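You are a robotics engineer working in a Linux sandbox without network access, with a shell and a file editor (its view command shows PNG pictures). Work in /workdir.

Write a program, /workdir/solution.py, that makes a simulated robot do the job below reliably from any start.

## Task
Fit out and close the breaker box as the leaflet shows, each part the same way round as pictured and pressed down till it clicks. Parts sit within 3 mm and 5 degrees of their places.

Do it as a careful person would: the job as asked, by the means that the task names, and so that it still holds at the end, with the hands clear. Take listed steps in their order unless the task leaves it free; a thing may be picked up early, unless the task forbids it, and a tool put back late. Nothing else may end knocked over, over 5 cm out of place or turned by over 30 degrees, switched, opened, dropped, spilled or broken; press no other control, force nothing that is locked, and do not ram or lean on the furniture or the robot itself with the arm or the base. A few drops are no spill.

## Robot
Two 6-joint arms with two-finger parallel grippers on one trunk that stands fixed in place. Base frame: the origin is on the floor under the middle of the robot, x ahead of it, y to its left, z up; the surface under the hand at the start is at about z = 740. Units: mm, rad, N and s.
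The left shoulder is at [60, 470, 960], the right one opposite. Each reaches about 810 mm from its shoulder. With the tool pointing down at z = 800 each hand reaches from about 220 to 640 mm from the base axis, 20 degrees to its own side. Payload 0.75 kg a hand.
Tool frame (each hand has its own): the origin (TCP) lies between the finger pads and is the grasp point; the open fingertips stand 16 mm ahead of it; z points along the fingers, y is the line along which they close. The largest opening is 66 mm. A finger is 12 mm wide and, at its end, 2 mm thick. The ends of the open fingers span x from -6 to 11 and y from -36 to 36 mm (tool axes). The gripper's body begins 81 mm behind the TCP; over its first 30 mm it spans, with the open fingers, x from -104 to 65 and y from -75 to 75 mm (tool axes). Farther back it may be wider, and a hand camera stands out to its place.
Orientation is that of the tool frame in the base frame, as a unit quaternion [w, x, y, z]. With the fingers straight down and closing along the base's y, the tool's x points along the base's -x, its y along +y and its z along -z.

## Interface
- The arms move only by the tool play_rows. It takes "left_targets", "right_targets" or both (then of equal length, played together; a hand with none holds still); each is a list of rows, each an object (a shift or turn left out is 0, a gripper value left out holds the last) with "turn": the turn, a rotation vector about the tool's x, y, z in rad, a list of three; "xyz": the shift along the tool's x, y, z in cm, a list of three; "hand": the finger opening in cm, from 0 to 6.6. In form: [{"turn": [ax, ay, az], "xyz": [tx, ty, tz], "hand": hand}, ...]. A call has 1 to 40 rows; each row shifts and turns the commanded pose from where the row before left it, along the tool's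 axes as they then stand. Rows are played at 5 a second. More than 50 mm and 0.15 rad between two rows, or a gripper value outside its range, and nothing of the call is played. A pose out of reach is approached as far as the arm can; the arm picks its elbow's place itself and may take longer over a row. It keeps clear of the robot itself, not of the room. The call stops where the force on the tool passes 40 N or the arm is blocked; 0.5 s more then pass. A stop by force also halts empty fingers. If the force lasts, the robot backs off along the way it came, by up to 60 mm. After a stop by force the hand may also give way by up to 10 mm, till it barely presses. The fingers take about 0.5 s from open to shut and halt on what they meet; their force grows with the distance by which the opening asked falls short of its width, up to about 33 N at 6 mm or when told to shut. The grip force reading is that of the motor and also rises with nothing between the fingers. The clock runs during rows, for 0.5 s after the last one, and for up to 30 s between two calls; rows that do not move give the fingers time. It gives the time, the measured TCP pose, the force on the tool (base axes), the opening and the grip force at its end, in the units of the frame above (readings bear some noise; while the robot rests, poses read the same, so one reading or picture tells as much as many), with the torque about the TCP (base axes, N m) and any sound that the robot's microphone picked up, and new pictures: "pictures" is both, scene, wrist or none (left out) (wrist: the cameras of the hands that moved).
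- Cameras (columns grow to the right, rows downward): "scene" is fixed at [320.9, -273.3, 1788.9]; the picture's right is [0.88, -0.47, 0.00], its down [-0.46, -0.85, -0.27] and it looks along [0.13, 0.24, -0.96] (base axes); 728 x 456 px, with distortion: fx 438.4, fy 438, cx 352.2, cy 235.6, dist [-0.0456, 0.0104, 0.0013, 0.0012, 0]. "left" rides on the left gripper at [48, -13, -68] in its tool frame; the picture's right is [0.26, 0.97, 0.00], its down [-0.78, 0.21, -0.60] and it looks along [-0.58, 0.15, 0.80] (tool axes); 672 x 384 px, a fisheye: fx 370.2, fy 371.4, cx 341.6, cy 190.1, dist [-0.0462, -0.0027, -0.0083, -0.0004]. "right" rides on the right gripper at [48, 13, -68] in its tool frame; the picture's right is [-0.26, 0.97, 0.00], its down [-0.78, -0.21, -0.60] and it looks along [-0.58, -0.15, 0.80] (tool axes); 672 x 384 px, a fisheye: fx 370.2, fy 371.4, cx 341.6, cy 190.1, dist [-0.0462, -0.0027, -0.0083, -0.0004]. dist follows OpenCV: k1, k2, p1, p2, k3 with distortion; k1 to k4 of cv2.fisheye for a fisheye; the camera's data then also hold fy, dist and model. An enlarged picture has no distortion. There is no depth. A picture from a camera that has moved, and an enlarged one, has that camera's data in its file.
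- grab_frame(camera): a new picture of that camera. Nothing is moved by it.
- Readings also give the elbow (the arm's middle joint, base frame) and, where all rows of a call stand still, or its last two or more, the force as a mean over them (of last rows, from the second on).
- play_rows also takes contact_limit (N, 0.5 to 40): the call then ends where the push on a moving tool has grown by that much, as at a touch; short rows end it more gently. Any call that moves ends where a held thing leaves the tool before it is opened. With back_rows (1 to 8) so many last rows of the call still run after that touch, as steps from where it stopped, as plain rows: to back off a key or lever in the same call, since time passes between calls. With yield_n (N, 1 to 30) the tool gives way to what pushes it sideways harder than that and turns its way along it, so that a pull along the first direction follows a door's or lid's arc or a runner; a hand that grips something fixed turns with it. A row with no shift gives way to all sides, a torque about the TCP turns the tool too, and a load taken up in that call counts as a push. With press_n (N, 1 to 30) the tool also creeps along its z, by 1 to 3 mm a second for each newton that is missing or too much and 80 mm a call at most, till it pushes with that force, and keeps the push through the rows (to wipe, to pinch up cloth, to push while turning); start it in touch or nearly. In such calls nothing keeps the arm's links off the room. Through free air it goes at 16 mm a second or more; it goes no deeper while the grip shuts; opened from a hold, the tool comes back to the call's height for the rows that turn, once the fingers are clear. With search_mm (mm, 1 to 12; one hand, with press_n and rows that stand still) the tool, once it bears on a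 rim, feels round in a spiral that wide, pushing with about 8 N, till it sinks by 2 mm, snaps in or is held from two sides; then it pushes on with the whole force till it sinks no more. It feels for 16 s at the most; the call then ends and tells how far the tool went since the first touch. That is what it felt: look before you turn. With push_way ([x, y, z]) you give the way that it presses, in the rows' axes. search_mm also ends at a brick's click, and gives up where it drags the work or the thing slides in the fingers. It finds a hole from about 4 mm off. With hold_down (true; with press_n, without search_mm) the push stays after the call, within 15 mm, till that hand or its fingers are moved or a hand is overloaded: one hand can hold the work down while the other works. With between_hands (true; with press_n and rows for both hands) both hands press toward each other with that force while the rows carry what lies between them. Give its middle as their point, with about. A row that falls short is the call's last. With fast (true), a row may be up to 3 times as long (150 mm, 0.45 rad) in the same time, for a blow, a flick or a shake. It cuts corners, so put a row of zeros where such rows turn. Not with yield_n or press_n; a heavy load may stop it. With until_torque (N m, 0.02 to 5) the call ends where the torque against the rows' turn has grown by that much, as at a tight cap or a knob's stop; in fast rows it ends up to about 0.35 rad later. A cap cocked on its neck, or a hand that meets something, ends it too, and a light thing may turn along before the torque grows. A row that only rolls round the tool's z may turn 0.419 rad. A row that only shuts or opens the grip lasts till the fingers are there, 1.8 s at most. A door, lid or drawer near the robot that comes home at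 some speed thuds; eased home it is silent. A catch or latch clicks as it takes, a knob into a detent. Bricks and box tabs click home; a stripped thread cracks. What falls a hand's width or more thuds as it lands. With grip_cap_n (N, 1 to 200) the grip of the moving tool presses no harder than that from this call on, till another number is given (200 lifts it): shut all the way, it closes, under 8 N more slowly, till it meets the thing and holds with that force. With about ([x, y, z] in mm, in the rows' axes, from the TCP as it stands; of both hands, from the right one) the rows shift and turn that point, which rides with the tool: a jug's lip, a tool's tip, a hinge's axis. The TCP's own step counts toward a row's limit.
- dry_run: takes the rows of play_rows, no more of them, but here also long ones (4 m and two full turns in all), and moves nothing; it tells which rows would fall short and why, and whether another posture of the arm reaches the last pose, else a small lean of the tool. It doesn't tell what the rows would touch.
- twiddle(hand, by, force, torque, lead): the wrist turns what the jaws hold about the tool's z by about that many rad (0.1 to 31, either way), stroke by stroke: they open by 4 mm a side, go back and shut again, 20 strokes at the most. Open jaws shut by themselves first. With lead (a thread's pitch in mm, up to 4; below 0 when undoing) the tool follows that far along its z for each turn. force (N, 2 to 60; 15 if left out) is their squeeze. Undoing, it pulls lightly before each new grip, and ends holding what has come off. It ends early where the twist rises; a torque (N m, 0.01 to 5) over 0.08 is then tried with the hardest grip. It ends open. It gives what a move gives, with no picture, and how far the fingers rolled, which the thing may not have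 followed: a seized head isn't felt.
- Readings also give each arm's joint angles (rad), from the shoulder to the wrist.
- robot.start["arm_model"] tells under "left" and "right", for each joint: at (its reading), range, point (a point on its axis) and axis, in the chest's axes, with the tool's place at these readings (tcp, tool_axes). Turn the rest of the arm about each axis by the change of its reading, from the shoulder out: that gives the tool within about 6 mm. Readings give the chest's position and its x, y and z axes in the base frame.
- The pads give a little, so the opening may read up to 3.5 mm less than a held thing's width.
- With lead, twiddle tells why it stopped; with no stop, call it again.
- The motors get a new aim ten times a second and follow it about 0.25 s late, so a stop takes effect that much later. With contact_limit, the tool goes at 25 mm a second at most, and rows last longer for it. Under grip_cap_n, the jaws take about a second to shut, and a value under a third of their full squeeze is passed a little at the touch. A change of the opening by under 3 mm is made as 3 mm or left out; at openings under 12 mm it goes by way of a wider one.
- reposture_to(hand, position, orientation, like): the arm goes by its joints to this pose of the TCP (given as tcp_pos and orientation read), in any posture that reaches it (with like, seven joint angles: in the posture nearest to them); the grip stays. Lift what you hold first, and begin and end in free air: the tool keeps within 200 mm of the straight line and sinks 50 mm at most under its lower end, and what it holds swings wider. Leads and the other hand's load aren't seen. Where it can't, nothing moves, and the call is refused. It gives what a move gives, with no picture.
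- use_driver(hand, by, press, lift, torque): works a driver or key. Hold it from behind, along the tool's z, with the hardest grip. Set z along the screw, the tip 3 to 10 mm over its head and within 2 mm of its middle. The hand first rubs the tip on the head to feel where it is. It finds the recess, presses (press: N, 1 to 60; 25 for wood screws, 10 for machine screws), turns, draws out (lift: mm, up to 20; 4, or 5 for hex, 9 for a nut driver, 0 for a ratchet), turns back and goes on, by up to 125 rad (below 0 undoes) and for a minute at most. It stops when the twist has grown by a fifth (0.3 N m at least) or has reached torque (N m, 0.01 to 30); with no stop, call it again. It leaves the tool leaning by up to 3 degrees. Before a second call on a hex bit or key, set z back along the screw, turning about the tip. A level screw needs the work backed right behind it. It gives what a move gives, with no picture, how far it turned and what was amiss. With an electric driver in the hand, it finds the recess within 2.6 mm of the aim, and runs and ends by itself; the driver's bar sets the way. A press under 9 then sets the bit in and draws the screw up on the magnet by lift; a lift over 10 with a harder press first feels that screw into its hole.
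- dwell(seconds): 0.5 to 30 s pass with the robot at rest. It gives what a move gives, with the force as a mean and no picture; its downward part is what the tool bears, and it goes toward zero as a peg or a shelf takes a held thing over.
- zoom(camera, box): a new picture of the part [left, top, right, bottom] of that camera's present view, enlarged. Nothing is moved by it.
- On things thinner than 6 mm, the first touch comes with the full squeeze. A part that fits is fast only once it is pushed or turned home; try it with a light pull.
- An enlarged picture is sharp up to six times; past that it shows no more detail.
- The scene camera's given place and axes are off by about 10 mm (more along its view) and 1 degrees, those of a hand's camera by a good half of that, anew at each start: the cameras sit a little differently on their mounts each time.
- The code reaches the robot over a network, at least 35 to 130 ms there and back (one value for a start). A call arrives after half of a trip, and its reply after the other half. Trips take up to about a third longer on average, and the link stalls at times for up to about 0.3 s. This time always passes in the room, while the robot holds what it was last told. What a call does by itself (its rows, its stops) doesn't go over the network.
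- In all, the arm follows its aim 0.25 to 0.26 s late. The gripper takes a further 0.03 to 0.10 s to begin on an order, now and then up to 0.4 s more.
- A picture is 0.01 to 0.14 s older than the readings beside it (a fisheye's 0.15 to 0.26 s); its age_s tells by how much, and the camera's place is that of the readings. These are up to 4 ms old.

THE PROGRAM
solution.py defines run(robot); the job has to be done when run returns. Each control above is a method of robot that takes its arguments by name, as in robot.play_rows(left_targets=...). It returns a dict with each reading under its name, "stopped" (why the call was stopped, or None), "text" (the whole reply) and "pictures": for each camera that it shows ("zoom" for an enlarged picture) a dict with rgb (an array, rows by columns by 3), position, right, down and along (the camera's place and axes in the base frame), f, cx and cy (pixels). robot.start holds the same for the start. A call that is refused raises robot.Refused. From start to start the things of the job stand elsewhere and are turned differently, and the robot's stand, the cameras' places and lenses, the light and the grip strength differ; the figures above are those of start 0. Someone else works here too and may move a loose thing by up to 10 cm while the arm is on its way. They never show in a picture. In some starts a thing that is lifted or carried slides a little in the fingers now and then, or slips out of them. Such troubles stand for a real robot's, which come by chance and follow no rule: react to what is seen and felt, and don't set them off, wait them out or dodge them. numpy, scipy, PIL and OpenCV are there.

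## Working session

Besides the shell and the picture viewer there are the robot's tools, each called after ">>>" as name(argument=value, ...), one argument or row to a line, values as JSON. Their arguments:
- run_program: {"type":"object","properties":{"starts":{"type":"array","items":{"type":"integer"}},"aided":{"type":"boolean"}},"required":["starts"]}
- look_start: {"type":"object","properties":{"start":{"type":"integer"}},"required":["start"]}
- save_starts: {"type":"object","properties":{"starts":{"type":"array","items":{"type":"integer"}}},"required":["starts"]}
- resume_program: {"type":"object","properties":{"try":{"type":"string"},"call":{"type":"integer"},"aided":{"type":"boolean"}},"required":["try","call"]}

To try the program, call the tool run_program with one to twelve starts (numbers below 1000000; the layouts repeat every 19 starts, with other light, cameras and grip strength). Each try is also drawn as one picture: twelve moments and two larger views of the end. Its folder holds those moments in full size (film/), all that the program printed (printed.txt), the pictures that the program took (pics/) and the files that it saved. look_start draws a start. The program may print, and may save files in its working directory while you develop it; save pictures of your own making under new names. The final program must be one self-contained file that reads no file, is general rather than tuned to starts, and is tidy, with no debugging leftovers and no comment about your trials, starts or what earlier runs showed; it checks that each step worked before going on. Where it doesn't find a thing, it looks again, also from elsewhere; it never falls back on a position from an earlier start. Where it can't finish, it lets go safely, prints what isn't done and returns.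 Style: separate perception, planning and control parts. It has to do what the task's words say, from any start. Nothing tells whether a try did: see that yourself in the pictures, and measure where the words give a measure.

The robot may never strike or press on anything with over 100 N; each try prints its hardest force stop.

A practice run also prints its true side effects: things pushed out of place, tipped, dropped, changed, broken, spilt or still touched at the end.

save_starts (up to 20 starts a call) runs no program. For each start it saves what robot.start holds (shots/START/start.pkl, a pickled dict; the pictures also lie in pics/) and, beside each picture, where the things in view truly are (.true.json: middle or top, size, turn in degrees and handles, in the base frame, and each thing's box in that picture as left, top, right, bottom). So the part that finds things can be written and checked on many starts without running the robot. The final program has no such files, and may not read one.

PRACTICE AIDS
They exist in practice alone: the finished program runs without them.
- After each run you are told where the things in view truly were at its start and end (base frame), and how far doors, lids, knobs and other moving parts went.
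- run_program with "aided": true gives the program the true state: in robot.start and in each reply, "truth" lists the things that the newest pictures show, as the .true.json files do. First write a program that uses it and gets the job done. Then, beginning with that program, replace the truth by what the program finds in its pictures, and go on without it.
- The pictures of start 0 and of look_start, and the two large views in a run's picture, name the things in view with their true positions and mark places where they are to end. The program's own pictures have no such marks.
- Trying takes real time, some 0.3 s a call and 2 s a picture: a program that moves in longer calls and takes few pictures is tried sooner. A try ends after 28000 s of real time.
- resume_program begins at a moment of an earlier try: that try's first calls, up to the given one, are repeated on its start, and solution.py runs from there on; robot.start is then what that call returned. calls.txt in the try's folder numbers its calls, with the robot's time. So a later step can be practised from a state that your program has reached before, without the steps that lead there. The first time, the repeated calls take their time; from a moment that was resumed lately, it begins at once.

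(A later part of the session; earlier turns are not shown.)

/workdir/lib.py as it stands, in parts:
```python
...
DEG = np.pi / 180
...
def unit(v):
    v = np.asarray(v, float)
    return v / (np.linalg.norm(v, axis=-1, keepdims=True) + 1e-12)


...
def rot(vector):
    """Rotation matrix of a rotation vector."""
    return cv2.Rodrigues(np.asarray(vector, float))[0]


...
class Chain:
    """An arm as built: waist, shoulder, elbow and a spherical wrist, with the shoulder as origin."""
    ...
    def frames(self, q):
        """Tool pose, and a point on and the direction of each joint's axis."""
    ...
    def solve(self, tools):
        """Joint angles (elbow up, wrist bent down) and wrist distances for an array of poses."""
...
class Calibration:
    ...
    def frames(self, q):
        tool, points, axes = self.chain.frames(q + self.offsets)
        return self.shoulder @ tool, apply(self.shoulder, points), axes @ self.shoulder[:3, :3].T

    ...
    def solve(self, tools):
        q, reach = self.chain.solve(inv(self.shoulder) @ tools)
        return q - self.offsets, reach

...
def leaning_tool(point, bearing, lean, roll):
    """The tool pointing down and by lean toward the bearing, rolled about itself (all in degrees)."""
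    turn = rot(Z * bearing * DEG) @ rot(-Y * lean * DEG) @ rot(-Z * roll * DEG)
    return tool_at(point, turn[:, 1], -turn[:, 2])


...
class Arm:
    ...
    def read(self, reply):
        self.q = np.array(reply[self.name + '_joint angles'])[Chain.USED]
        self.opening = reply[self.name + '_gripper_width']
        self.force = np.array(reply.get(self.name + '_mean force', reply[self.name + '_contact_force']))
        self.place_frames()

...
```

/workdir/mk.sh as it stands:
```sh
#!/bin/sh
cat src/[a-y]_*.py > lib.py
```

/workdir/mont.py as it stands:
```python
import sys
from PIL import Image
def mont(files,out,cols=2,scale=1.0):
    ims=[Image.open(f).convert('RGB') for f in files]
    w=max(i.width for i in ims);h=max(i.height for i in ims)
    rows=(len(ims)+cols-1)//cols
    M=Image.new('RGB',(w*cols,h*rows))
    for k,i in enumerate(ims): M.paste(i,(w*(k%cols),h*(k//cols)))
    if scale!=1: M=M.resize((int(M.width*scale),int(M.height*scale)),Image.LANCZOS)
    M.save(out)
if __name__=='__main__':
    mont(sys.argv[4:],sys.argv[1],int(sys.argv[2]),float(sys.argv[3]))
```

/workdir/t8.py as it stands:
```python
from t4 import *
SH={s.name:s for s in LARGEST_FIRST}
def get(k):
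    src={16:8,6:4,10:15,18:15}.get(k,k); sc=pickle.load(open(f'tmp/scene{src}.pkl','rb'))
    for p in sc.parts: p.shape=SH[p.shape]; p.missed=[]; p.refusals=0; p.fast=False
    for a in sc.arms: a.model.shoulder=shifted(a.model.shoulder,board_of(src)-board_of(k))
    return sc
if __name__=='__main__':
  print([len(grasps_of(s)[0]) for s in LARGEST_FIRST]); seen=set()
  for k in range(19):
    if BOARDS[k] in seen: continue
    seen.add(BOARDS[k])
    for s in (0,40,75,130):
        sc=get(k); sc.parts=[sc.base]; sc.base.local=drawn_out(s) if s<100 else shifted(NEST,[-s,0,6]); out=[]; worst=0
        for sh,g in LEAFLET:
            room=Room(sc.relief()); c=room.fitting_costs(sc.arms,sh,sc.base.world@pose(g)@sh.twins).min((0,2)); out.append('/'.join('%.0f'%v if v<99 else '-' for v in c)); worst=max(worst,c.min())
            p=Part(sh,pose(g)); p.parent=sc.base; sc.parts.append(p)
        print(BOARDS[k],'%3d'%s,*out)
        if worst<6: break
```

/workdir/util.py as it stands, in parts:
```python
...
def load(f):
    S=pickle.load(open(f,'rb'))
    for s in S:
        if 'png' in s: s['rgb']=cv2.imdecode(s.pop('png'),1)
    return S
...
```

```bash
cd /workdir && cat src/e_search.py; cat tmp/cams.py; cat mkdev.sh; cat dev.py
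```

```text
# ======================================================================================
# Perception: finding parts
# ======================================================================================

class Relief:
    """The height of everything on the table, cell by cell."""

    CELL, LOW, SIZE = 1.5, np.array([-420, -660]), (560, 880)

    def __init__(self, bodies, heights=None):
        self.heights = np.full(self.SIZE, -8, np.float32) if heights is None else heights.copy()
        for body in bodies:
            placed = body.world
            for solid in body.solids:
                self.add(solid, placed)

    def add(self, solid, placed):
        cells = (apply(placed, solid.vertices)[:, :2] - self.LOW) / self.CELL
        (i, j), (k, m) = np.clip(np.ceil([cells.min(0), cells.max(0)]), 0, self.SIZE).astype(int)
        normals = solid.planes[:, :3] @ placed[:3, :3].T
        x, y = self.LOW[0] + self.CELL * np.arange(i, k)[:, None], self.LOW[1] + self.CELL * np.arange(j, m)
        top, bottom = 1e4, -1e4
        for (a, b, c), d in zip(normals, solid.planes[:, 3] - normals @ placed[:3, 3]):
            z = -(a * x + b * y + d) / (c + 1e-9)
            top, bottom = (np.minimum(top, z), bottom) if c > -1e-9 else (top, np.maximum(bottom, z))
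        np.maximum(self.heights[i:k, j:m], np.where(top >= bottom, top, -8), out=self.heights[i:k, j:m])

    @classmethod
    def cells(cls, x, y):
        i, j = (np.clip((v - np.float32(cls.LOW[n])) / cls.CELL + 0.5, 0, cls.SIZE[n] - 1).astype(np.int32)
                for n, v in enumerate((x, y)))
        return i * cls.SIZE[1] + j

    @classmethod
    def places(cls):
        return cls.LOW + cls.CELL * np.indices(cls.SIZE, np.float32).transpose(1, 2, 0)

    def widened(self, by):
        return cv2.dilate(self.heights, disc(by / self.CELL))

    def without_ridges(self):
        return cv2.morphologyEx(self.heights, cv2.MORPH_OPEN, disc(2))


def disc(radius):
    offsets = np.arange(-int(radius), int(radius) + 1)
    return np.uint8(np.hypot(offsets[:, None], offsets) <= radius + 0.3)


def near_board(points):
    """A weight that is 1 on the board and fades beside it."""
    return 1 / (1 + ((np.maximum(abs(points[..., :2]) - (190, 440), 0) / 70) ** 2).sum(-1))


class Evidence:
    """What a view shows that the known bodies do not account for."""

    def __init__(self, view, bodies, step=3):
        self.view, self.step, self.grid = view, step, view.grid(step)
        placed = view.placed(bodies)
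        hit, depth, facing = view.cast(placed, self.grid.reshape(-1, 2))
        self.depth = np.float32(depth.reshape(self.grid.shape[:2]))
        self.materials = np.array([p[1].material for p in placed] + [WOOD])[hit].reshape(self.depth.shape)
        self.owners = np.array([p[0] for p in placed] + [-1])[hit].reshape(self.depth.shape)
        upright = (facing @ view.camera.world[2, :3] < 0.5).reshape(self.depth.shape) & (self.materials != WOOD)
        self.explained = np.maximum.reduce([self.materials == OTHER, view.likeness(self.materials, self.grid),
                                            upright * view.likeness(SHADE, self.grid)])
        self.maps = {}

    def gain(self, material, blur):
        """For each cell, the worth of covering it with a lit face and with one that may be in shade."""
        if (material, blur) not in self.maps:
            lit = self.view.likeness(material, self.grid) * (1 - 0.5 * self.explained) - 0.15 - 0.35 * self.explained
            shaded = np.maximum(lit, 0.8 * self.view.likeness(SHADE, self.grid) - 0.6)
            self.maps[material, blur] = [cv2.GaussianBlur(g, (0, 0), blur).ravel() for g in (lit, shaded)]
        return self.maps[material, blur]

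    def edges(self, blur):
        """For each of eight directions: how near each cell is to an edge that runs that way."""
        if blur not in self.maps:
            gu, gv = self.view.gradient
            uu, uv, vv = (cv2.blur(cv2.transform(p, np.ones((1, 3))), (self.step | 1,) * 2)[::self.step, ::self.step]
                          [:self.depth.shape[0], :self.depth.shape[1]] for p in (gu * gu, gu * gv, gv * gv))
            layers = []
            for angle in np.arange(8) * np.float32(np.pi / 8):
                across = np.float32(np.sin(angle) ** 2 * uu - np.sin(2 * angle) * uv + np.cos(angle) ** 2 * vv)
                contrast = np.sqrt(np.maximum(6 * across - 5 * (uu + vv), 0))
                layers.append(cv2.GaussianBlur(cv2.dilate(contrast / (contrast + 0.1), disc(blur)), (0, 0), blur))
            self.maps[blur] = np.reshape(layers, (8, -1))
        return self.maps[blur]

    def cells(self, in_camera, points):
        """For each pose and point: its cell in the grid, whether it shows there, and its ray."""
        x, y, z = apply_all(in_camera, points)
        x, y, (rows, columns) = x / np.maximum(z, 1), y / np.maximum(z, 1), self.depth.shape
        u, v = (np.float32(self.view.f / self.step) * c + np.float32(middle / self.step + 0.5)
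                for c, middle in zip((x, y), self.view.centre))
        inside = (u >= 0) & (u < columns) & (v >= 0) & (v < rows)
        cells = (v.astype(np.int32) * columns + u.astype(np.int32)) * inside
        return cells, inside & (z < self.depth.ravel()[cells] + 6), x, y

    def viewpoints(self, shape, poses):
        in_camera = inv(self.view.camera.world) @ poses
        eye = -np.einsum('nji,nj->ni', in_camera[:, :3, :3], in_camera[:, :3, 3]) - shape.middle
        return np.float32(in_camera), eye, (eye @ SIGHT_LINES.T).argmax(1)

    def exposed(self, shape, poses):
        """For each pose and each point of the shape's faces: its cell, and how much of it shows."""
        in_camera, eye, line = self.viewpoints(shape, poses)
        cells, shows, _, _ = self.cells(in_camera, shape.points)
        planes = np.c_[shape.normals, ((shape.middle - shape.points) * shape.normals).sum(1)]
        facing = np.float32(np.c_[eye, np.ones(len(eye))] / np.linalg.norm(eye, axis=1)[:, None]) @ np.float32(planes.T)
        return cells, shape.exposure[line] * np.maximum(facing, 0) * shows

    def colour_score(self, shape, poses, blur=0.6):
        """How much more of the picture is accounted for if the shape lies in each of the poses."""
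        cells, weight = self.exposed(shape, poses)
        materials, layer = np.unique(shape.materials, return_inverse=True)
        gains = np.concatenate([self.gain(m, blur) for m in materials])
        layer = 2 * layer + (poses[:, 2, :3] @ shape.normals.T < 0.5)
        return (weight * gains[layer, cells]).sum(1) / (0.5 + 0.5 * weight.sum(1))

    def edge_score(self, shape, poses, blur):
        in_camera, _, line = self.viewpoints(shape, poses)
        cells, shows, x, y = self.cells(in_camera, shape.edge_points)
        dx, dy, dz = in_camera[:, :3, shape.edge_axes].transpose(1, 0, 2)
        direction = (np.arctan2(dy - y * dz, dx - x * dz) * (8 / np.pi) + 16.5).astype(np.int32) & 7
        return (shape.edge_exposure[line] * np.where(shows, self.edges(blur)[direction, cells], 0.15)).sum(1)

    def score(self, shape, poses, blur=0.6):
        return self.colour_score(shape, poses, blur) + self.edge_score(shape, poses, blur)

    def support(self, part):
        """The share of the part that shows, and how well its mark, its body and all round it fit in colour."""
        placed, shape = self.view.placed([part]), part.shape
        hit, depth, facing = self.view.cast(placed, self.grid.reshape(-1, 2))
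        shows = (hit >= 0) & (depth < self.depth.ravel() + 6)
        if not shows.any():
            return 0, 0, 0, 0
        materials, pixels = np.array([p[1].material for p in placed])[hit[shows]], self.grid.reshape(-1, 2)[shows]
        weight = np.where(facing[shows] @ self.view.camera.world[2, :3] < 0.5, 0.3, 1)
        like = self.view.likeness(materials, pixels)
        groups = [weight * (materials == m) for m in (shape.mark, shape.material)]
        inner, outer = (cv2.dilate(np.uint8(hit >= 0).reshape(self.depth.shape), disc(r)) for r in (3, 6))
        outline = cv2.convexHull(np.float32(self.view.project(apply(part.world, shape.corners))))
        return (min(shows.sum() * self.step ** 2 / cv2.contourArea(outline), 1),
                *[(w @ like + 0.2) / (w.sum() + 0.6) for w in groups],
                (self.explained * (outer - inner)).sum() / ((outer - inner).sum() + 1))

    def leads(self, shape, material, count):
        """Pixels at which one material of the shape may be, the likeliest first."""
        fresh = 1 - cv2.dilate(self.explained, disc(0.8))
        per_mm = self.view.f / self.step / np.percentile(self.depth, 25)

        def share(of, size):
            return cv2.GaussianBlur(fresh * self.view.likeness(of, self.grid), (0, 0), size * per_mm)

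        size = np.sqrt(shape.areas[material] / 4)
        response = share(material, size / 5) - 0.8 * share(material, min(size, 50))
        response *= np.minimum(1, 8 * share(shape.material, shape.radius / 2))
        response *= near_board(self.view.on_plane(self.grid, 20))
        peaks = response >= cv2.dilate(response, disc(np.clip(size / 2, 12, 25) * per_mm))
        peaks &= response > max(0.015, 0.15 * response.max())
        return self.grid[peaks][np.argsort(-response[peaks])[:count]]


def lay_down(shape, poses, heights):
    """The poses lowered onto the relief, and how far (rad) the part could still tip from each."""
    x, y, z = apply_all(poses, shape.skin)
    air = z - heights.ravel()[Relief.cells(x, y)]
    drop = air.min(1, keepdims=True)
    air, x, y = air - drop + 0.3, x - x.mean(1, keepdims=True), y - y.mean(1, keepdims=True)
    hinges = np.float32(unit(poses[:, :2, :3].transpose(2, 0, 1) + 1e-6)).transpose(0, 2, 1)[..., None]
    slopes = [(c * y - s * x) / air for c, s in (*hinges, (0, 1), (1, 0))]
    prop = np.min([np.minimum(s.max(1), -s.min(1)) for s in slopes], axis=0)
    return shifted(poses, -drop * Z), np.arctan2(1, np.maximum(prop, 1))


def search(shape, evidences, heights, seeds, shift, flat_rounds=0, pivot=None):
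    """Lets each seed pose climb to a better score; returns the best few, the best first."""
    rng, pivot = np.random.default_rng(0), shape.middle if pivot is None else pivot
    for stage in range(flat_rounds + 6):
        brood, shrink = np.clip(800 // len(seeds), 8, 60), 0.72 ** stage
        poses = np.repeat(seeds, brood, 0)
        steps = rng.normal(size=(len(poses), 6)) * [shift, shift, 0, 7 * DEG, 7 * DEG, 12 * DEG] * shrink
        steps[::1 if stage < flat_rounds else 2, 3:5] = steps[::brood] = 0
        poses = pose(poses[:, :3] @ np.r_[pivot, 1] + steps[:, :3],
                     Rotation.from_rotvec(steps[:, 3:]).as_matrix() @ poses[:, :3, :3]) @ pose(-pivot)
        poses, tipping = lay_down(shape, poses, heights)
        scores = np.mean([e.score(shape, poses, 1.5 if stage < 3 else 0.6) for e in evidences], 0)
        scores -= 0.4 * tipping + 0.4 * shape.oddness(poses)
        best = scores.reshape(-1, brood).argmax(1) + brood * np.arange(len(seeds))
        seeds = poses[best[np.argsort(-scores[best])[:max(len(seeds) * 3 // 5, 10)]]]
    return seeds


def guess_poses(shape, material, evidence, heights, pixel):
    """The best score for the shape with that material near a pixel, and the poses that come near it."""
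    points, guesses = shape.points[shape.materials == material], []
    centre = points.mean(0)
    for turns, handicap in ((shape.turns, 0), (shape.slants, 0.2)):
        level = 20
        for _ in range(3):
            seeds = pose(evidence.view.on_plane(pixel, level), turns) @ pose(-centre)
            level = lay_down(shape, seeds, heights)[0][:, 2:3] @ np.r_[centre, 1]
        seeds = search(shape, [evidence], heights, seeds, 2 + points.std(0).max() / 3, 2, centre)
        guesses.append((evidence.score(shape, seeds[:1])[0] - handicap, seeds))
        if not 0.4 < guesses[0][0] < 1.1:
            break
    return max(guesses, key=lambda guess: guess[0])


def guess_stands(shape, evidence):
    """Scores and poses for the shape standing between each pair of the board's rails that fits it."""
    pairs = [pose([x, y, 0], YAWS[::6]) for x, y, gap in STANDS if shape.material == WHITE and 0 < gap - shape.high[1] < 1.2]
    return [(evidence.score(shape, pair).max(), pair) for pair in pairs]


def unlike_poses(shape, poses, count):
    kept = []
    for candidate in poses:
        gaps = [apart(k, shape.nearest(candidate, k)) for k in kept]
        if all(shift > 2 or turn > 6 * DEG for shift, turn in gaps):
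            kept.append(candidate)
    return kept[:count]


class Part(Frame):
    def __init__(self, shape, placed):
        super().__init__(placed, None, shape.solids)
        self.shape, self.close_up = shape, None
        self.gripped = None   # its pose in the hand when it was taken
        self.missed = []      # grasps that have failed
        self.refusals = 0     # how often it has gone into its seat without a click
        self.tries = 0        # how often it has been offered to its seat
        self.fast = False     # whether it has withstood a pull
        self.margin = 0.02    # by how much this way round has fitted the views better than the other

    @property
    def middle(self):
        return apply(self.world, self.shape.middle)

    def leeway(self, shift, turn):
        """Covariance of the part's pose from deviations about its middle, along the board's axes."""
        carry = adjoint(inv(self.world) @ pose(self.middle))
        return carry @ spread(shift, turn) @ carry.T


def locate(part, views, others, heights, seeds):
    """Fits a lying part to the views, starting from the seed poses.

    Returns how well it fits, and how well its mark does.
    """
    shape, results = part.shape, []
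    evidences = [Evidence(view, others) for view in views]
    if shape.radius < 40:
        rolls = [rot(a * DEG * np.eye(3)[np.argmax(shape.high - shape.low)]) for a in range(30, 360, 30)]
        seeds = np.concatenate([seeds[:5], seeds[0] @ pose(shape.middle, rolls) @ pose(-shape.middle)])
    starts = unlike_poses(shape, search(shape, evidences, heights, seeds, 3.5), 6 if shape.radius < 40 else 3)
    for start in starts + [lay_down(shape, shape.upright(starts[0])[None], heights)[0][0]] * (shape is PLATE):
        part.local = start
        refine(views, others + [part], [part], {part: (start, part.leeway((2, 2, 0.6), (3, 3, 5)))}, spacing=4)
        edges = agreement(views, others + [part], [part], 4)[0]
        gain = np.mean([e.colour_score(shape, part.local[None])[0] for e in evidences])
        odd = 1.2 * lay_down(shape, start[None], heights)[1] + 0.5 * shape.oddness(part.local[None])
        trace('lead   cand', part.local[2, :3], gain, edges, odd)
        results.append((gain + 3 * edges - odd[0], edges, part.local))
    _, edges, part.local = max(results, key=lambda r: r[0])
    if shape is PLATE and part.local[2, 2] > np.cos(8 * DEG):
        (level,), (tipping,) = lay_down(shape, shape.upright(part.local)[None], heights)
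        if tipping < 0.1 and apart(level, part.local)[0] < 2.5:
            part.local = level
    shown, mark, body, surround = np.array([e.support(part) for e in evidences]).T
    trace('  fit', shown, mark, body, surround, edges)
    if shown.max() < 0.15:
        return 0, 0
    return edges * np.sqrt(body[shown >= 0.15].min()) * (0.2 + 0.8 * surround.max()), mark.max()
import glob,pickle,numpy as np
seen={}
for f in glob.glob('shots/*/start.pkl'):
    s=pickle.load(open(f,'rb')); p=s['pictures']['scene']; seen[int(f.split('/')[1])]=(np.round(p['position']).astype(int).tolist(),round(p['f']))
for k in sorted(seen,key=lambda k:seen[k][0][1]):
    x,y,z=seen[k][0]
    if abs(y)>430 or x<0 or z<1700: print(k,'L%d'%(k%19),*seen[k][0],seen[k][1])
print(len(seen))
#!/bin/sh
./mk.sh; (echo "import os; os.environ['OPENBLAS_NUM_THREADS']='1'"; cat lib.py dev.py; echo "cv2.setNumThreads(1)"; [ -n "$1" ] && echo "RESUME='$1'") > solution.py; python3 -m pyflakes solution.py 2>/dev/null | head; python3 -c "import ast;ast.parse(open('solution.py').read())"
# development harness: logs calls, keeps pictures
import pickle, time, os, sys, copyreg, traceback, resource
np.set_printoptions(precision=1,suppress=True,linewidth=200,legacy='1.25')
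LOG=open('log.txt','w'); DEV={}; TIMES={}; T0=time.time()
def log(*a): print(*a,file=LOG,flush=True)
class Spy:
    KNOWN=('tcp_pos','orientation','contact_force','mean force','moment','gripper_width','grasp_force','joint angles','elbow','chest','joints allow','stops so far')
    def __init__(s,robot): s.r=robot; s.start=robot.start; s.Refused=robot.Refused; s.n=0; s.truth=robot.start.get('truth'); s.last=robot.start; s.b=s.truth and ([np.array(t['centre'])-((0,0,0) if 'board' in t['name'] else (55,0,19)) for t in s.truth if 'breaker box' in t['name']]+[np.array(t['centre'])-(-65,280,35) for t in s.truth if 'orange' in t['name']]+[np.zeros(3)])[0]
    def __getstate__(s): return dict(n=s.n,truth=s.truth,b=s.b)
    def __setstate__(s,d): s.__dict__.update(d)
    def __getattr__(s,k):
        if k.startswith('_') or k=='r': raise AttributeError(k)
        def f(**kw):
            t=time.time(); r=getattr(s.r,k)(**kw); s.n+=1; TIMES[k]=TIMES.get(k,0)+np.array([1,time.time()-t])
            if r.get('truth'): s.truth=r['truth']
            if k not in('zoom','grab_frame'):
                s.last=r; odd=[l for l in r['text'].split('\n')[1:] if not any(w in l.split(':')[0] for w in s.KNOWN)]
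                if odd or r['stopped']: log('   !!',s.n,odd,r['stopped'])
            if os.path.exists('STOP') or os.path.exists('/workdir/STOP'): raise SystemError('stopped by hand')
            return r
        return f
def overlay(view,bodies,traced=None,spacing=5,flip=True):
    im=view.rgb.copy(); o=view.outline(bodies,traced or bodies,spacing)
    if len(o):
        for p in view.pixels(o.in_camera()): cv2.circle(im,(int(round(p[0]*16)),int(round(p[1]*16))),10,(255,0,255),-1,cv2.LINE_AA,4)
    return im[::-1,::-1] if flip else im
def shape_named(n): return [s for s in LARGEST_FIRST if s.name==n][0]
def picklable():
    import types; m=types.ModuleType(__name__); m.__dict__.update(globals()); sys.modules[__name__]=m; copyreg.pickle(Shape,lambda s:(shape_named,(s.name,)))
def fmt(a):
    R=DEV['robot']
    if isinstance(a,(float,np.floating)): return f'{a:.2f}'
    if isinstance(a,Part):
        s=f'<{a.shape.name[:7]} {a.middle.round(0)} t{np.arccos(np.clip(a.world[2,2],-1,1))/DEG:.0f}'; T=[t for t in R.truth or [] if a.shape.name.split()[0] in t['name']]
        if T:
            t=min(T,key=lambda t:np.linalg.norm(t['centre']-R.b-a.middle)); s+=f"/{t['tilt']:.0f} err {a.middle-t['centre']+R.b}"
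            if t['tilt']<20: s+=' dy%.0f'%((np.arctan2(a.world[1,0],a.world[0,0])/DEG-t['yaw'])%180-90)
        return s+'>'
    if isinstance(a,View):
        sc=DEV['job'].scene; cv2.imwrite(f'v{R.n:04d}.jpg',overlay(a,sc.bodies())[...,::-1])
        pickle.dump(dict(cam=a.camera.world,tint=a.camera.tint,parts=[(p.shape.name,p.world,p.parent is not None) for p in sc.parts],arms=[(m.tool,m.opening,m.camera is a.camera) for m in sc.arms]),open(f's{R.n:04d}.pkl','wb')); return f'v{R.n}'
    if isinstance(a,Job):
        pickle.dump(a,open(f'job{R.n}.pkl','wb')); return f"t={R.last['t']:.0f} real={time.time()-T0:.0f} cpu={time.process_time():.0f} mem={resource.getrusage(0).ru_maxrss//1024}"
    if isinstance(a,tuple): return ' '.join(map(fmt,a))
    return str(a)
def trace(*a):
    if not str(a[0]).startswith('lead'): log(DEV['robot'].n,*map(fmt,a))
RESUME=None
JL=open('joints.txt','w'); real_send=Arm.send
def send(s,aims,opening=None,still=0):
    q0,a0=s.q,s.aim
    try: real_send(s,aims,opening,still)
    finally: print(s.robot.n,s.side,sys._getframe(2).f_code.co_name,len(aims),still,int(s.load is not None),*['%.4f'%v for v in np.r_[q0,a0,s.aim,s.q,s.force]],file=JL,flush=True)
Arm.send=send
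real_run=run; real_init=Job.__init__
def init(s,robot): DEV['job']=s; real_init(s,robot)
Job.__init__=init
def run(robot):
    picklable()
    try:
        if RESUME:
            job=DEV['job']=pickle.load(open('/workdir/runs/'+RESUME,'rb')); R=DEV['robot']=job.robot; R.r=robot; R.last=R.start=robot.start; R.Refused=robot.Refused
            job.work(); job.tidy_up()
        else:
            R=DEV['robot']=Spy(robot); real_run(R)
    except Exception: log(traceback.format_exc()); print('CRASH')
    log('END',TIMES)
```

```bash
cd /workdir && ls shots/1097 shots/1097/pics shots/159/pics; python3 mont.py tmp/odd.png 3 0.85 $(for s in 1097 159 1078 1161 1044 1139 1141 1106 1070 1108 1060 1027 1144; do ls shots/$s/pics/*scene.png; done); sed -n 1,60p src/b_models.py | head -5; grep -n "def gripper_solids" -A22 src/b_models.py; grep -n "def board_solids" -A25 src/b_models.py
```

```text
shots/1097:
pics
start.pkl

shots/1097/pics:
000_left.json
000_left.png
000_left.true.json
000_right.json
000_right.png
000_right.true.json
000_scene.json
000_scene.png
000_scene.true.json

shots/159/pics:
000_left.json
000_left.png
000_left.true.json
000_right.json
000_right.png
000_right.true.json
000_scene.json
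000_scene.png
000_scene.true.json

# ======================================================================================
# Models
# ======================================================================================

128:def gripper_solids():
129-    """Rail, the two cameras, housing and wrist."""
130-    return [box(22, 75, (-104, -77), OTHER, traced=False),
131-            prism([(-100, -98), (-111, -120), (-70, -139), (-20, -133), (-20, -112), (-63, -114)], (-22, 22)),
132-            prism([(20, -84), (54, -67), (65, -80), (52, -93), (20, -93)], (-25, 25)),
133-            box((-39, 22), 25, (-133, -88), OTHER, traced=False), box(36, 36, (-235, -133), OTHER, traced=False)]
134-
135-
136-def scatter_points(solid, density):
137-    """Points spread evenly over a solid, their normals, and the area that each stands for."""
138-    hull = ConvexHull(solid.vertices)
139-    a, b, c = solid.vertices[hull.simplices].transpose(1, 0, 2)
140-    areas = np.linalg.norm(np.cross(b - a, c - a), axis=1) / 2
141-    count = int(areas.sum() * density) + 1
142-    at = (np.arange(count) + 0.5) * areas.sum() / count
143-    face = np.searchsorted(np.cumsum(areas), at)
144-    u = np.sqrt((np.cumsum(areas)[face] - at) / areas[face])[:, None]
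145-    v = (np.arange(count) * 0.618034 + 0.5)[:, None] % 1
146-    return (a[face] + u * ((1 - v) * (b - a)[face] + v * (c - a)[face]), hull.equations[face, :3],
147-            np.full(count, areas.sum() / count))
148-
149-
150-def pierced(solid, origins, directions):
49:def board_solids():
50-    solids = [box(159, 409, (-1, 0), MAT, corner=6), box(160, 410, (-8, -1), PINE, corner=6),
51-              box((-198, 195), (-560, 440), (-30, -8), WOOD, traced=False)]
52-    solids += frame_of(55, 0, (79, 121), (91, 133), (0, 4), PINE)
53-    for s in (-1, 1):
54-        solids += [box((x - 30, x + 30), (y + s * gap, y + s * (gap + 4)), (0, 8), PINE)
55-                   for x, y, gap in STANDS]
56-        solids.append(box(BUSBAR_RAILS[0] + s * np.array([1.5, 5.5]), 50, (0, 8), PINE))
57-    return solids
58-
59-
60-def base_solids():
61-    solids = [box(78, 120, (0, 3), WHITE, corner=5), box((75, 78), 116, (3, 24), WHITE),
62-              box((-78, -75), 116, (3, 6), WHITE), box((-78, -75), 46.5, (6, 24), WHITE),
63-              box(20.8, (99.5, 107.1), (3, 37.8), YELLOW),
64-              box(13.5, (-108, 99.3), (3, 4), WHITE)]
65-    for s in (-1, 1):
66-        solids += [box(74, (s * 117, s * 120), (3, 24), WHITE),
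67-                   box((-78, -75), (s * 73.5, s * 116), (6, 24), WHITE),
68-                   box((s * 12.5, s * 17.5), (-108, 99.3), (10, 11), WHITE),
69-                   box((s * 12.5, s * 13.5), (-108, 99.3), (4, 10), WHITE)]
70-        solids += [Solid([(t * 70 + a * w, s * 112 + b * w, z) for a in (-1, 1) for b in (-1, 1)
71-                          for w, z in ((4.5, 3), (4.5, 28), (1.5, 34))], WHITE) for t in (-1, 1)]
72-        solids += frame_of(58, s * 48, (6.5, 26.5), (9.5, 29.5), (3, 11), BLUE if s > 0 else GREEN)
73-    return solids
74-
```

View /workdir/tmp/odd.png

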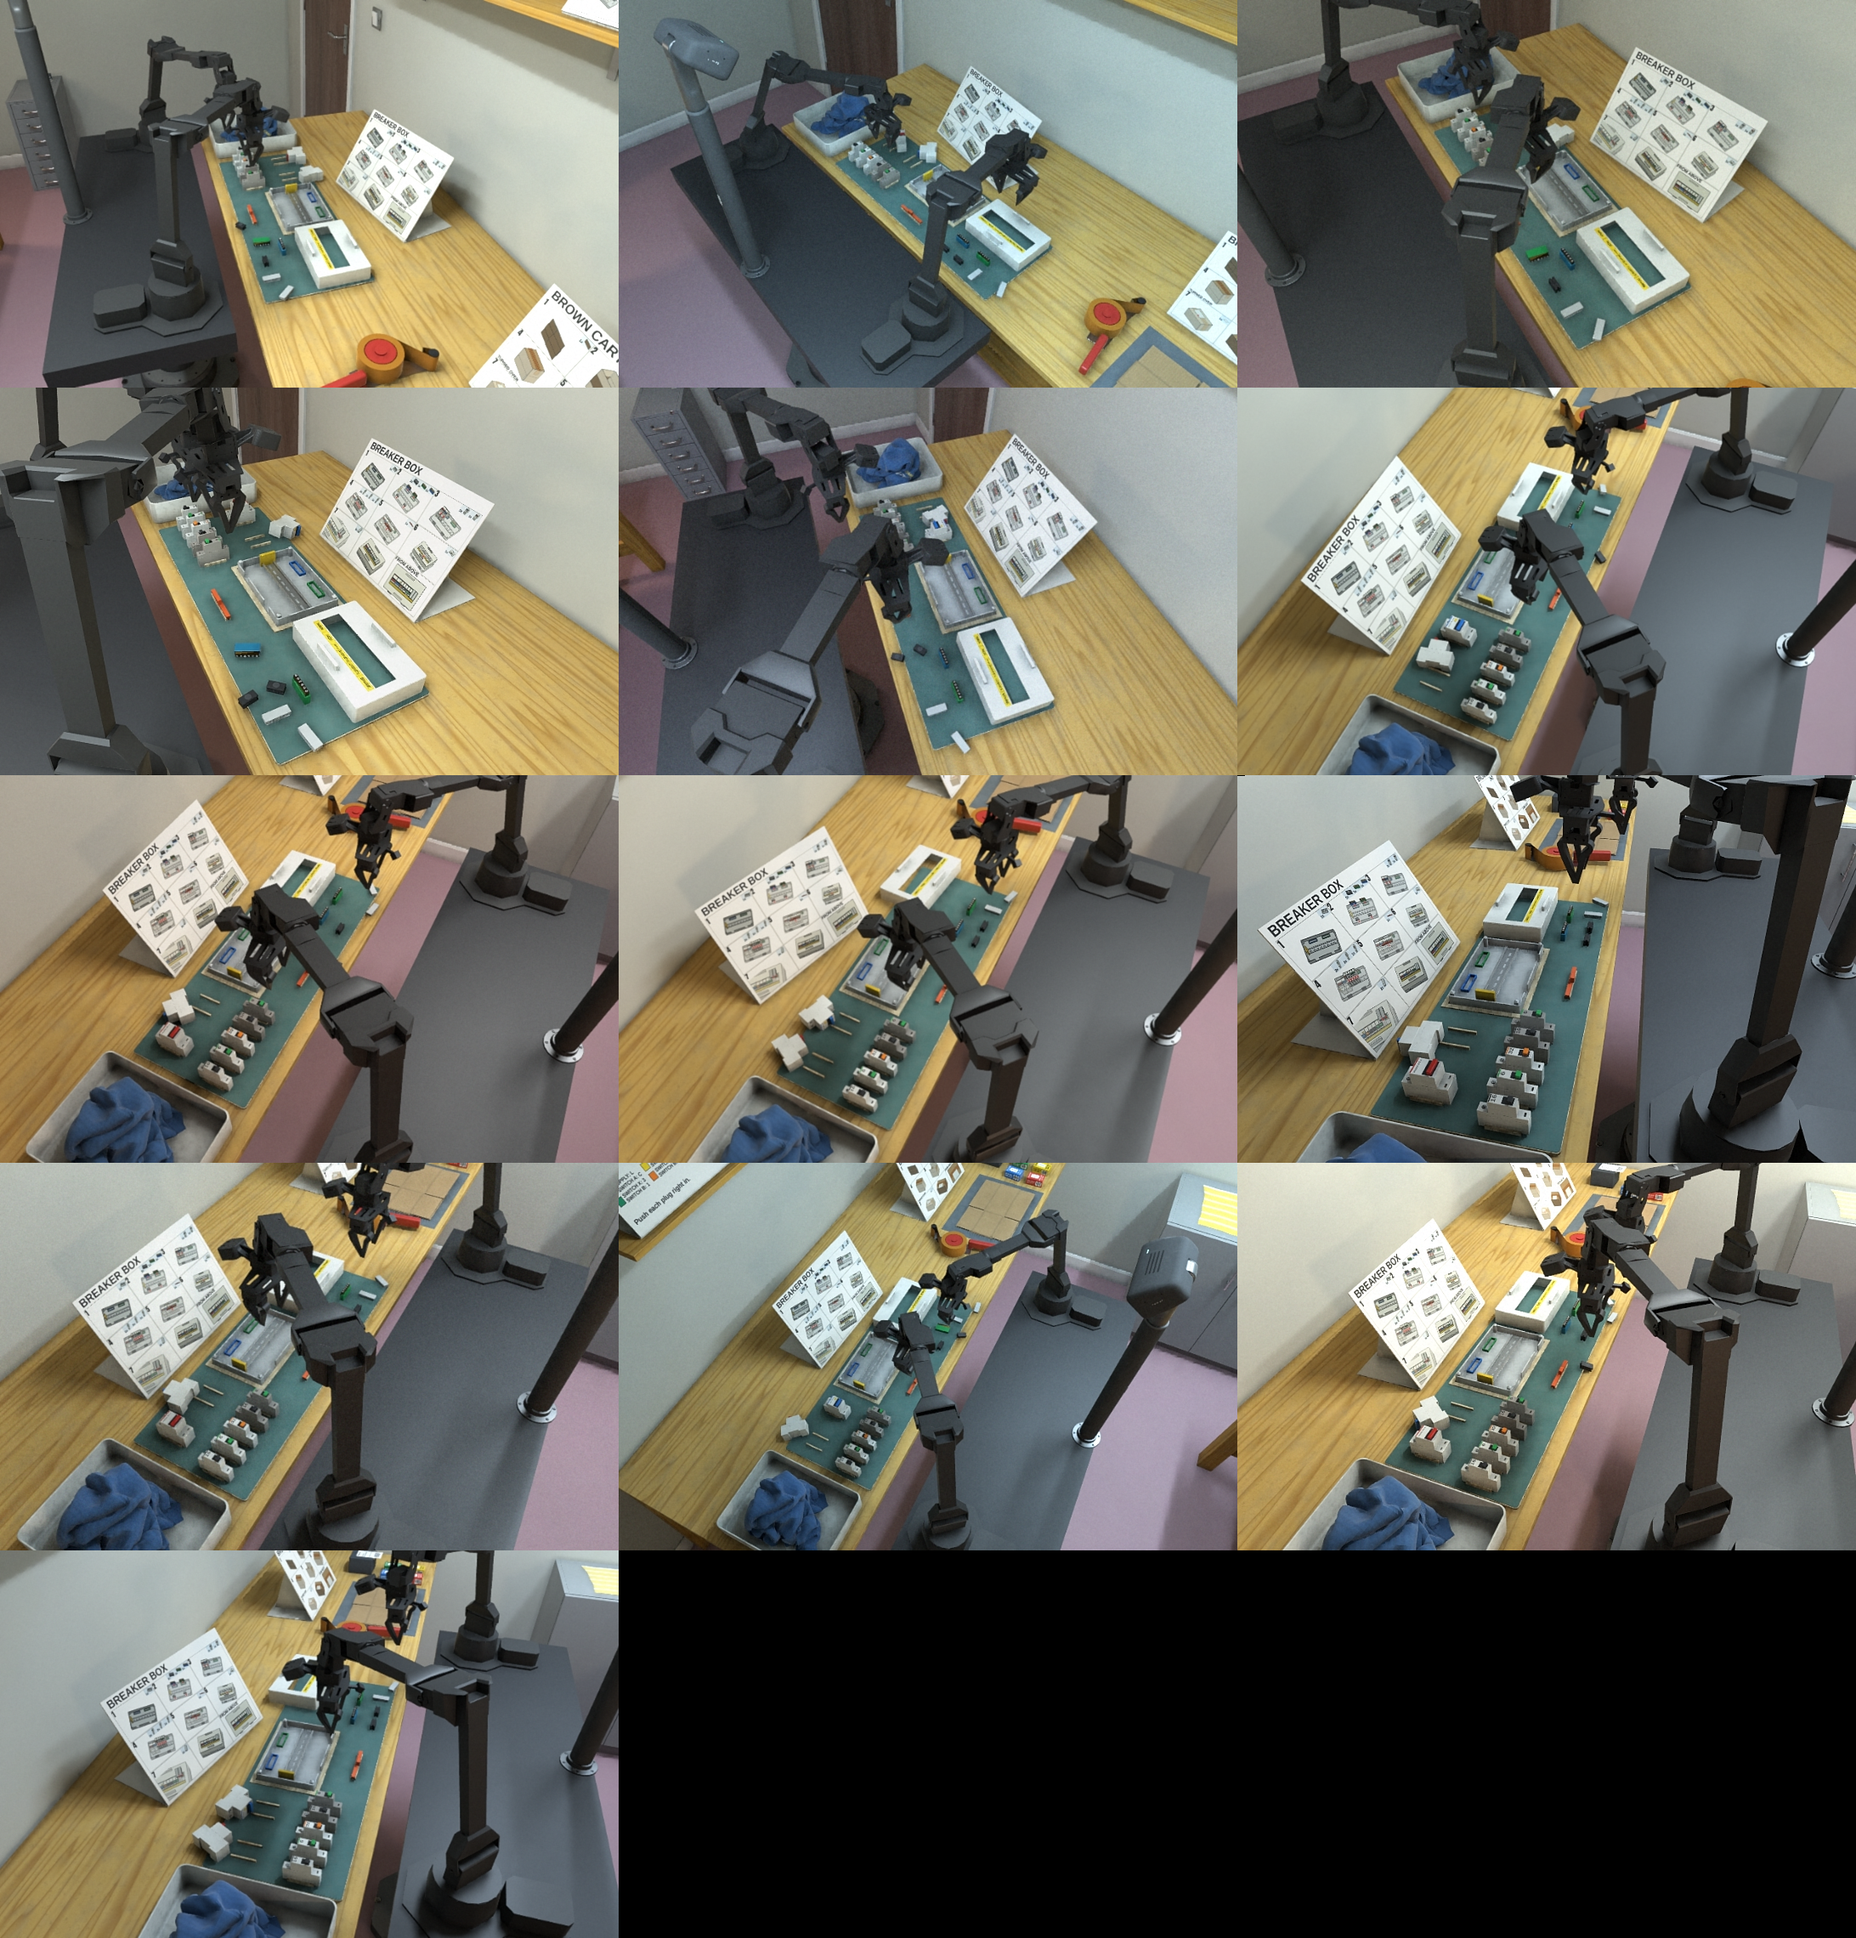

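```bash
cd /workdir && ./mk.sh && cat > tmp/rest.py <<'E'
import glob,pickle,itertools,numpy as np
exec(open('lib.py').read())
np.set_printoptions(precision=2,suppress=True,linewidth=200)
cams={}
for f in glob.glob('shots/*/start.pkl'):
    s=pickle.load(open(f,'rb')); cams[int(f.split('/')[1])]=np.array(s['pictures']['scene']['position'])
pickle.dump(cams,open('tmp/cams.pkl','wb'))
chains={n:Chain(s['arm_model'][n]) for n in ('left','right')}
print(chains['left'].limits, chains['left'].shoulder, s['chest position'], chains['left'].upper, chains['left'].fore, chains['left'].hand)
grid=np.array(list(itertools.product(np.arange(290,740,20),np.arange(-470,471,20),[760])),float)
def occl(cam,name,bearing,radius,z=1000):
    ch=chains[name]; side=1 if name=='left' else -1
    sh=np.array([0,0,960])+ch.shoulder
    tool=leaning_tool(radius*rot(Z*side*bearing*DEG)[:,0]+(z-960)*Z,bearing*side,0,0)
    q=ch.solve(tool)[0]; t,p,_=ch.frames(q)
    pts=np.vstack([np.linspace(a,b,10) for a,b in ((p[1],p[2]),(p[2],p[3]),(p[3],t[:3,3]))])+sh
    rad=np.r_[[45]*20,[70]*10]
    rays=unit(grid-cam); d=np.linalg.norm(np.cross(rays[:,None],pts-cam),axis=-1)
    return (d<rad).any(1).mean()*100,q
C=[(58,270),(-80,255),(90,270),(90,380),(120,270),(120,380),(150,300),(-100,255)]
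for c in C: print(c,occl(cams[159],'left',*c)[1])
print(C)
for k in sorted(cams,key=lambda k:cams[k][1]):
    for n in ('left','right'):
        o=[occl(cams[k],n,*c)[0] for c in C]
        if o[0]>0.3: print(k,cams[k].round(),n,np.round(o,1))
E
python3 - < tmp/rest.py
```

```text
[[-3.05  3.05]
 [-1.82  1.22]
 [ 0.03  3.11]
 [-3.05  3.05]
 [-1.83  2.2 ]
 [-3.05  3.05]] [ 60. 470.   0.] [-0.1, -0.0, 960.1] 305.85460598133875 299.9560967875132 199.8274505667327
(58, 270) [-1.01 -0.27  2.01 -0.    1.4  -0.  ]
(-80, 255) [ 1.4  -0.32  2.06 -0.    1.4  -0.  ]
(90, 270) [-1.57 -0.27  2.01 -0.    1.4   0.  ]
(90, 380) [-1.57  0.09  1.62 -0.    1.44 -0.  ]
(120, 270) [-2.09 -0.27  2.01 -0.    1.4  -0.  ]
(120, 380) [-2.09  0.09  1.62 -0.    1.44  0.  ]
(150, 300) [-2.62 -0.17  1.92 -0.    1.4  -0.  ]
(-100, 255) [ 1.75 -0.32  2.06 -0.    1.4   0.  ]
[(58, 270), (-80, 255), (90, 270), (90, 380), (120, 270), (120, 380), (150, 300), (-100, 255)]
1097 [   88. -1438.  1724.] right [20.  0.  0.  0.  0.  0.  0.  0.]
159 [ -434. -1015.  2050.] right [22.3 27.4 17.4 10.5 10.3  3.8  6.8 20.5]
1078 [ -50. -821. 1775.] right [6.8 5.3 0.  0.  0.  0.  0.  0. ]
1161 [ 132. -773. 1398.] right [32.4  0.   0.   0.   0.   0.   0.   0. ]
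1141 [  52.  790. 1838.] left [0.4 0.  0.  0.  0.  0.  0.  0. ]
1070 [ 238.  834. 1351.] left [15.6  0.   0.   0.   0.   0.   0.   0. ]
1108 [ -59.  865. 1777.] left [9.8 6.1 0.  0.  0.4 0.  0.  0. ]
1027 [ 134.  992. 1655.] left [7.6 0.  0.  0.  0.  0.  0.  0. ]
7 [ -46. 1009. 2086.] left [3.1 0.4 0.  0.  0.  0.  0.  0. ]
1144 [ 186. 1072. 1683.] left [4.8 0.  0.  0.  0.  0.  0.  0. ]
```

```bash
cd /workdir && ls runs | tail -15; ls runs/032* | head -40; cat lg.sh
```

```text
030_start125
030_start127
030_start129
030_start130
031_start152
031_start153
031_start154
031_start155
031_start156
031_start157
031_start158
031_start159
031_start160
031_start161
032_start159
pics
#!/bin/sh
# lg.sh run from to [grep -v pattern]
awk -v a=$2 -v b=$3 '{n=($1=="!!")?$2:$1} n+0>=a && n+0<=b' runs/$1/log.txt | grep -vE "${4:-XXXX}|stops so far" | sed -E 's/ +/ /g; s/\[ /[/g; s/ \]/]/g; s/\.([] ])/\1/g' | cut -c1-150
031 unaided 152-161: 9/10 (159 failed: cable entry not where it was / pushed free x7, nothing moved)
```

```bash
cd /workdir && grep -c "pushed free" runs/02[4-9]*/log.txt runs/030*/log.txt | grep -v ":0"; grep -h "SETBACK" runs/02[6-9]*/log.txt runs/030*/log.txt | cut -d' ' -f2- | cut -c1-70| sort | uniq -c | sort -rn | head -30; grep -c "  search" runs/02[6-9]*/log.txt runs/030*/log.txt | grep -v ":0"; cat ed.py; cat t10.py | head -60
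```

```text
runs/024_start69/log.txt:2
runs/024_start73/log.txt:1
runs/025_start50/log.txt:1
runs/025_start69/log.txt:1
runs/027_start101/log.txt:1
runs/028_start126/log.txt:1
runs/029_start145/log.txt:1
      9 SETBACK the neutral bar is not where it was 
      6 SETBACK the blanking plate does not go home 
      5 SETBACK the green breaker is not where it was 
      5 SETBACK the cable entry is not where it was 
      5 SETBACK the blanking plate is not where it was 
      4 SETBACK the left arm was stopped: stopped in row 6 (left hand): the he
      4 SETBACK the left arm was stopped: stopped in row 5 (left hand): the he
      4 SETBACK no blanking plate is to be seen 
      3 SETBACK the cable entry does not go home 
      2 SETBACK the right arm was stopped: stopped in row 5 (right hand): the 
      2 SETBACK the right arm was stopped: stopped in row 4 (right hand): the 
      2 SETBACK the main switch had to be pushed free 
      2 SETBACK the left arm was stopped: stopped in row 4 (left hand): the he
      2 SETBACK the fingers were held up 
      2 SETBACK the fingers did not take hold as planned 
      2 SETBACK the base does not go where it should 
      1 SETBACK there is no hold on the earth bar 
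      1 SETBACK the safety switch is not where it was 
      1 SETBACK the right arm was stopped: stopped in row 6 (right hand): the 
      1 SETBACK the right arm was stopped: stopped in row 28 (right hand): the
      1 SETBACK the right arm was stopped: stopped in row 1 (right hand): the 
      1 SETBACK the left arm was stopped: stopped in row 9 (left hand): the fo
      1 SETBACK the left arm was stopped: stopped in row 40 (left hand): the f
      1 SETBACK the left arm was stopped: stopped (left hand): the force on th
      1 SETBACK the busbar does not go home 
      1 SETBACK the busbar does not click 
      1 SETBACK the blanking plate had to be pushed free 
      1 SETBACK the blanking plate does not click 
      1 SETBACK the black breaker does not go home 
      1 SETBACK the black breaker does not click 
runs/027_start101/log.txt:79
runs/027_start105/log.txt:8
runs/027_start95/log.txt:8
runs/027_start97/log.txt:16
def sub(path,*pairs):
    import glob
    path=glob.glob(f'/workdir/src/{path}_*.py')[0] if len(path)==1 else path
    s=open(path).read()
    for a,b in zip(pairs[::2],pairs[1::2]):
        assert s.count(a)==1,(path,s.count(a),a)
        s=s.replace(a,b)
    open(path,'w').write(s)
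def span(path,start,end,new):
    import glob
    path=glob.glob(f'/workdir/src/{path}_*.py')[0] if len(path)==1 else path
    s=open(path).read(); assert s.count(start)==1,(s.count(start),start); i=s.index(start); j=s.index(end,i+1) if end else len(s)
    open(path,'w').write(s[:i]+new+s[j:])
# logic test with a stub robot
from t8 import *
import traceback
st=load('runs/016_start19/survey.pkl')[0]['start']
class R:
    class Refused(Exception): pass
    start=st; n=0; t=0
    def reposture_to(s,hand,**kw): return s.play_rows(**{hand+'_targets':[{}]})
    def play_rows(s,**kw):
        (k,rows),=kw.items(); a=s.arms[k.split('_')[0]]; s.n+=1; s.t+=0.6+0.2*len(rows); lo,hi=a.lags(a.q)-a.learnt_lag-a.trim; q=np.clip(a.q,a.aim-hi,a.aim-lo); o=a.opening
        if 'hand' in rows[0]: o=max(rows[0]['hand']*10,s.width-1)
        return {a.name+'_joint angles':np.insert(q,2,0),a.name+'_gripper_width':o,a.name+'_contact_force':[0,0,0],'stopped':None,'text':''}
co=Hands.close_on
def close_on(s,arm,tool,w):
    arm.robot.width=w; r=co(s,arm,tool,w); arm.robot.width=0; return r
Hands.close_on=close_on
def press(s,g,p,f,c): s.clicks+=1; s.robot.n+=4; return True
Arm.press=press; lib.glance=lambda *a:None; lib.refit_held=lambda *a:1; Scene.relocate=lambda *a:True; Scene.overview=lambda s:0; Scene.strays=lambda *a:[]; Scene.survey=lambda *a:0; Scene.find_base=lambda *a:0
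for k in [int(a) for a in sys.argv[1:]] or RUNS:
    sc=get(k); r=R(); r.width=0; r.arms={a.name:a for a in sc.arms}; t=time.process_time(); out=[]
    lib.print=lambda *a: out.append(a[-1]) if 'clicked' not in a[0] else 0
    for a in sc.arms:
        a.robot=r; a.load=None; a.pops=[]; a.shoulder=pose(st['chest position']+a.chain.shoulder); a.q=a.aim=a.home=a.chain.solve(inv(a.shoulder)@leaning_tool([200,700*a.side,1000],50*a.side,0,0))[0]; a.place_frames()
    j=Job(r); j.scene=sc; j.hands=Hands(sc); j.ATTEMPTS=3
    try: j.open_lines=plan_stations(sc); j.work(); out.append(j.tidy_up())
    except Setback as e: out.append(e)
    print(k,'calls',r.n,'t %.0f cpu %.0f'%(r.t,time.process_time()-t),*out)
```

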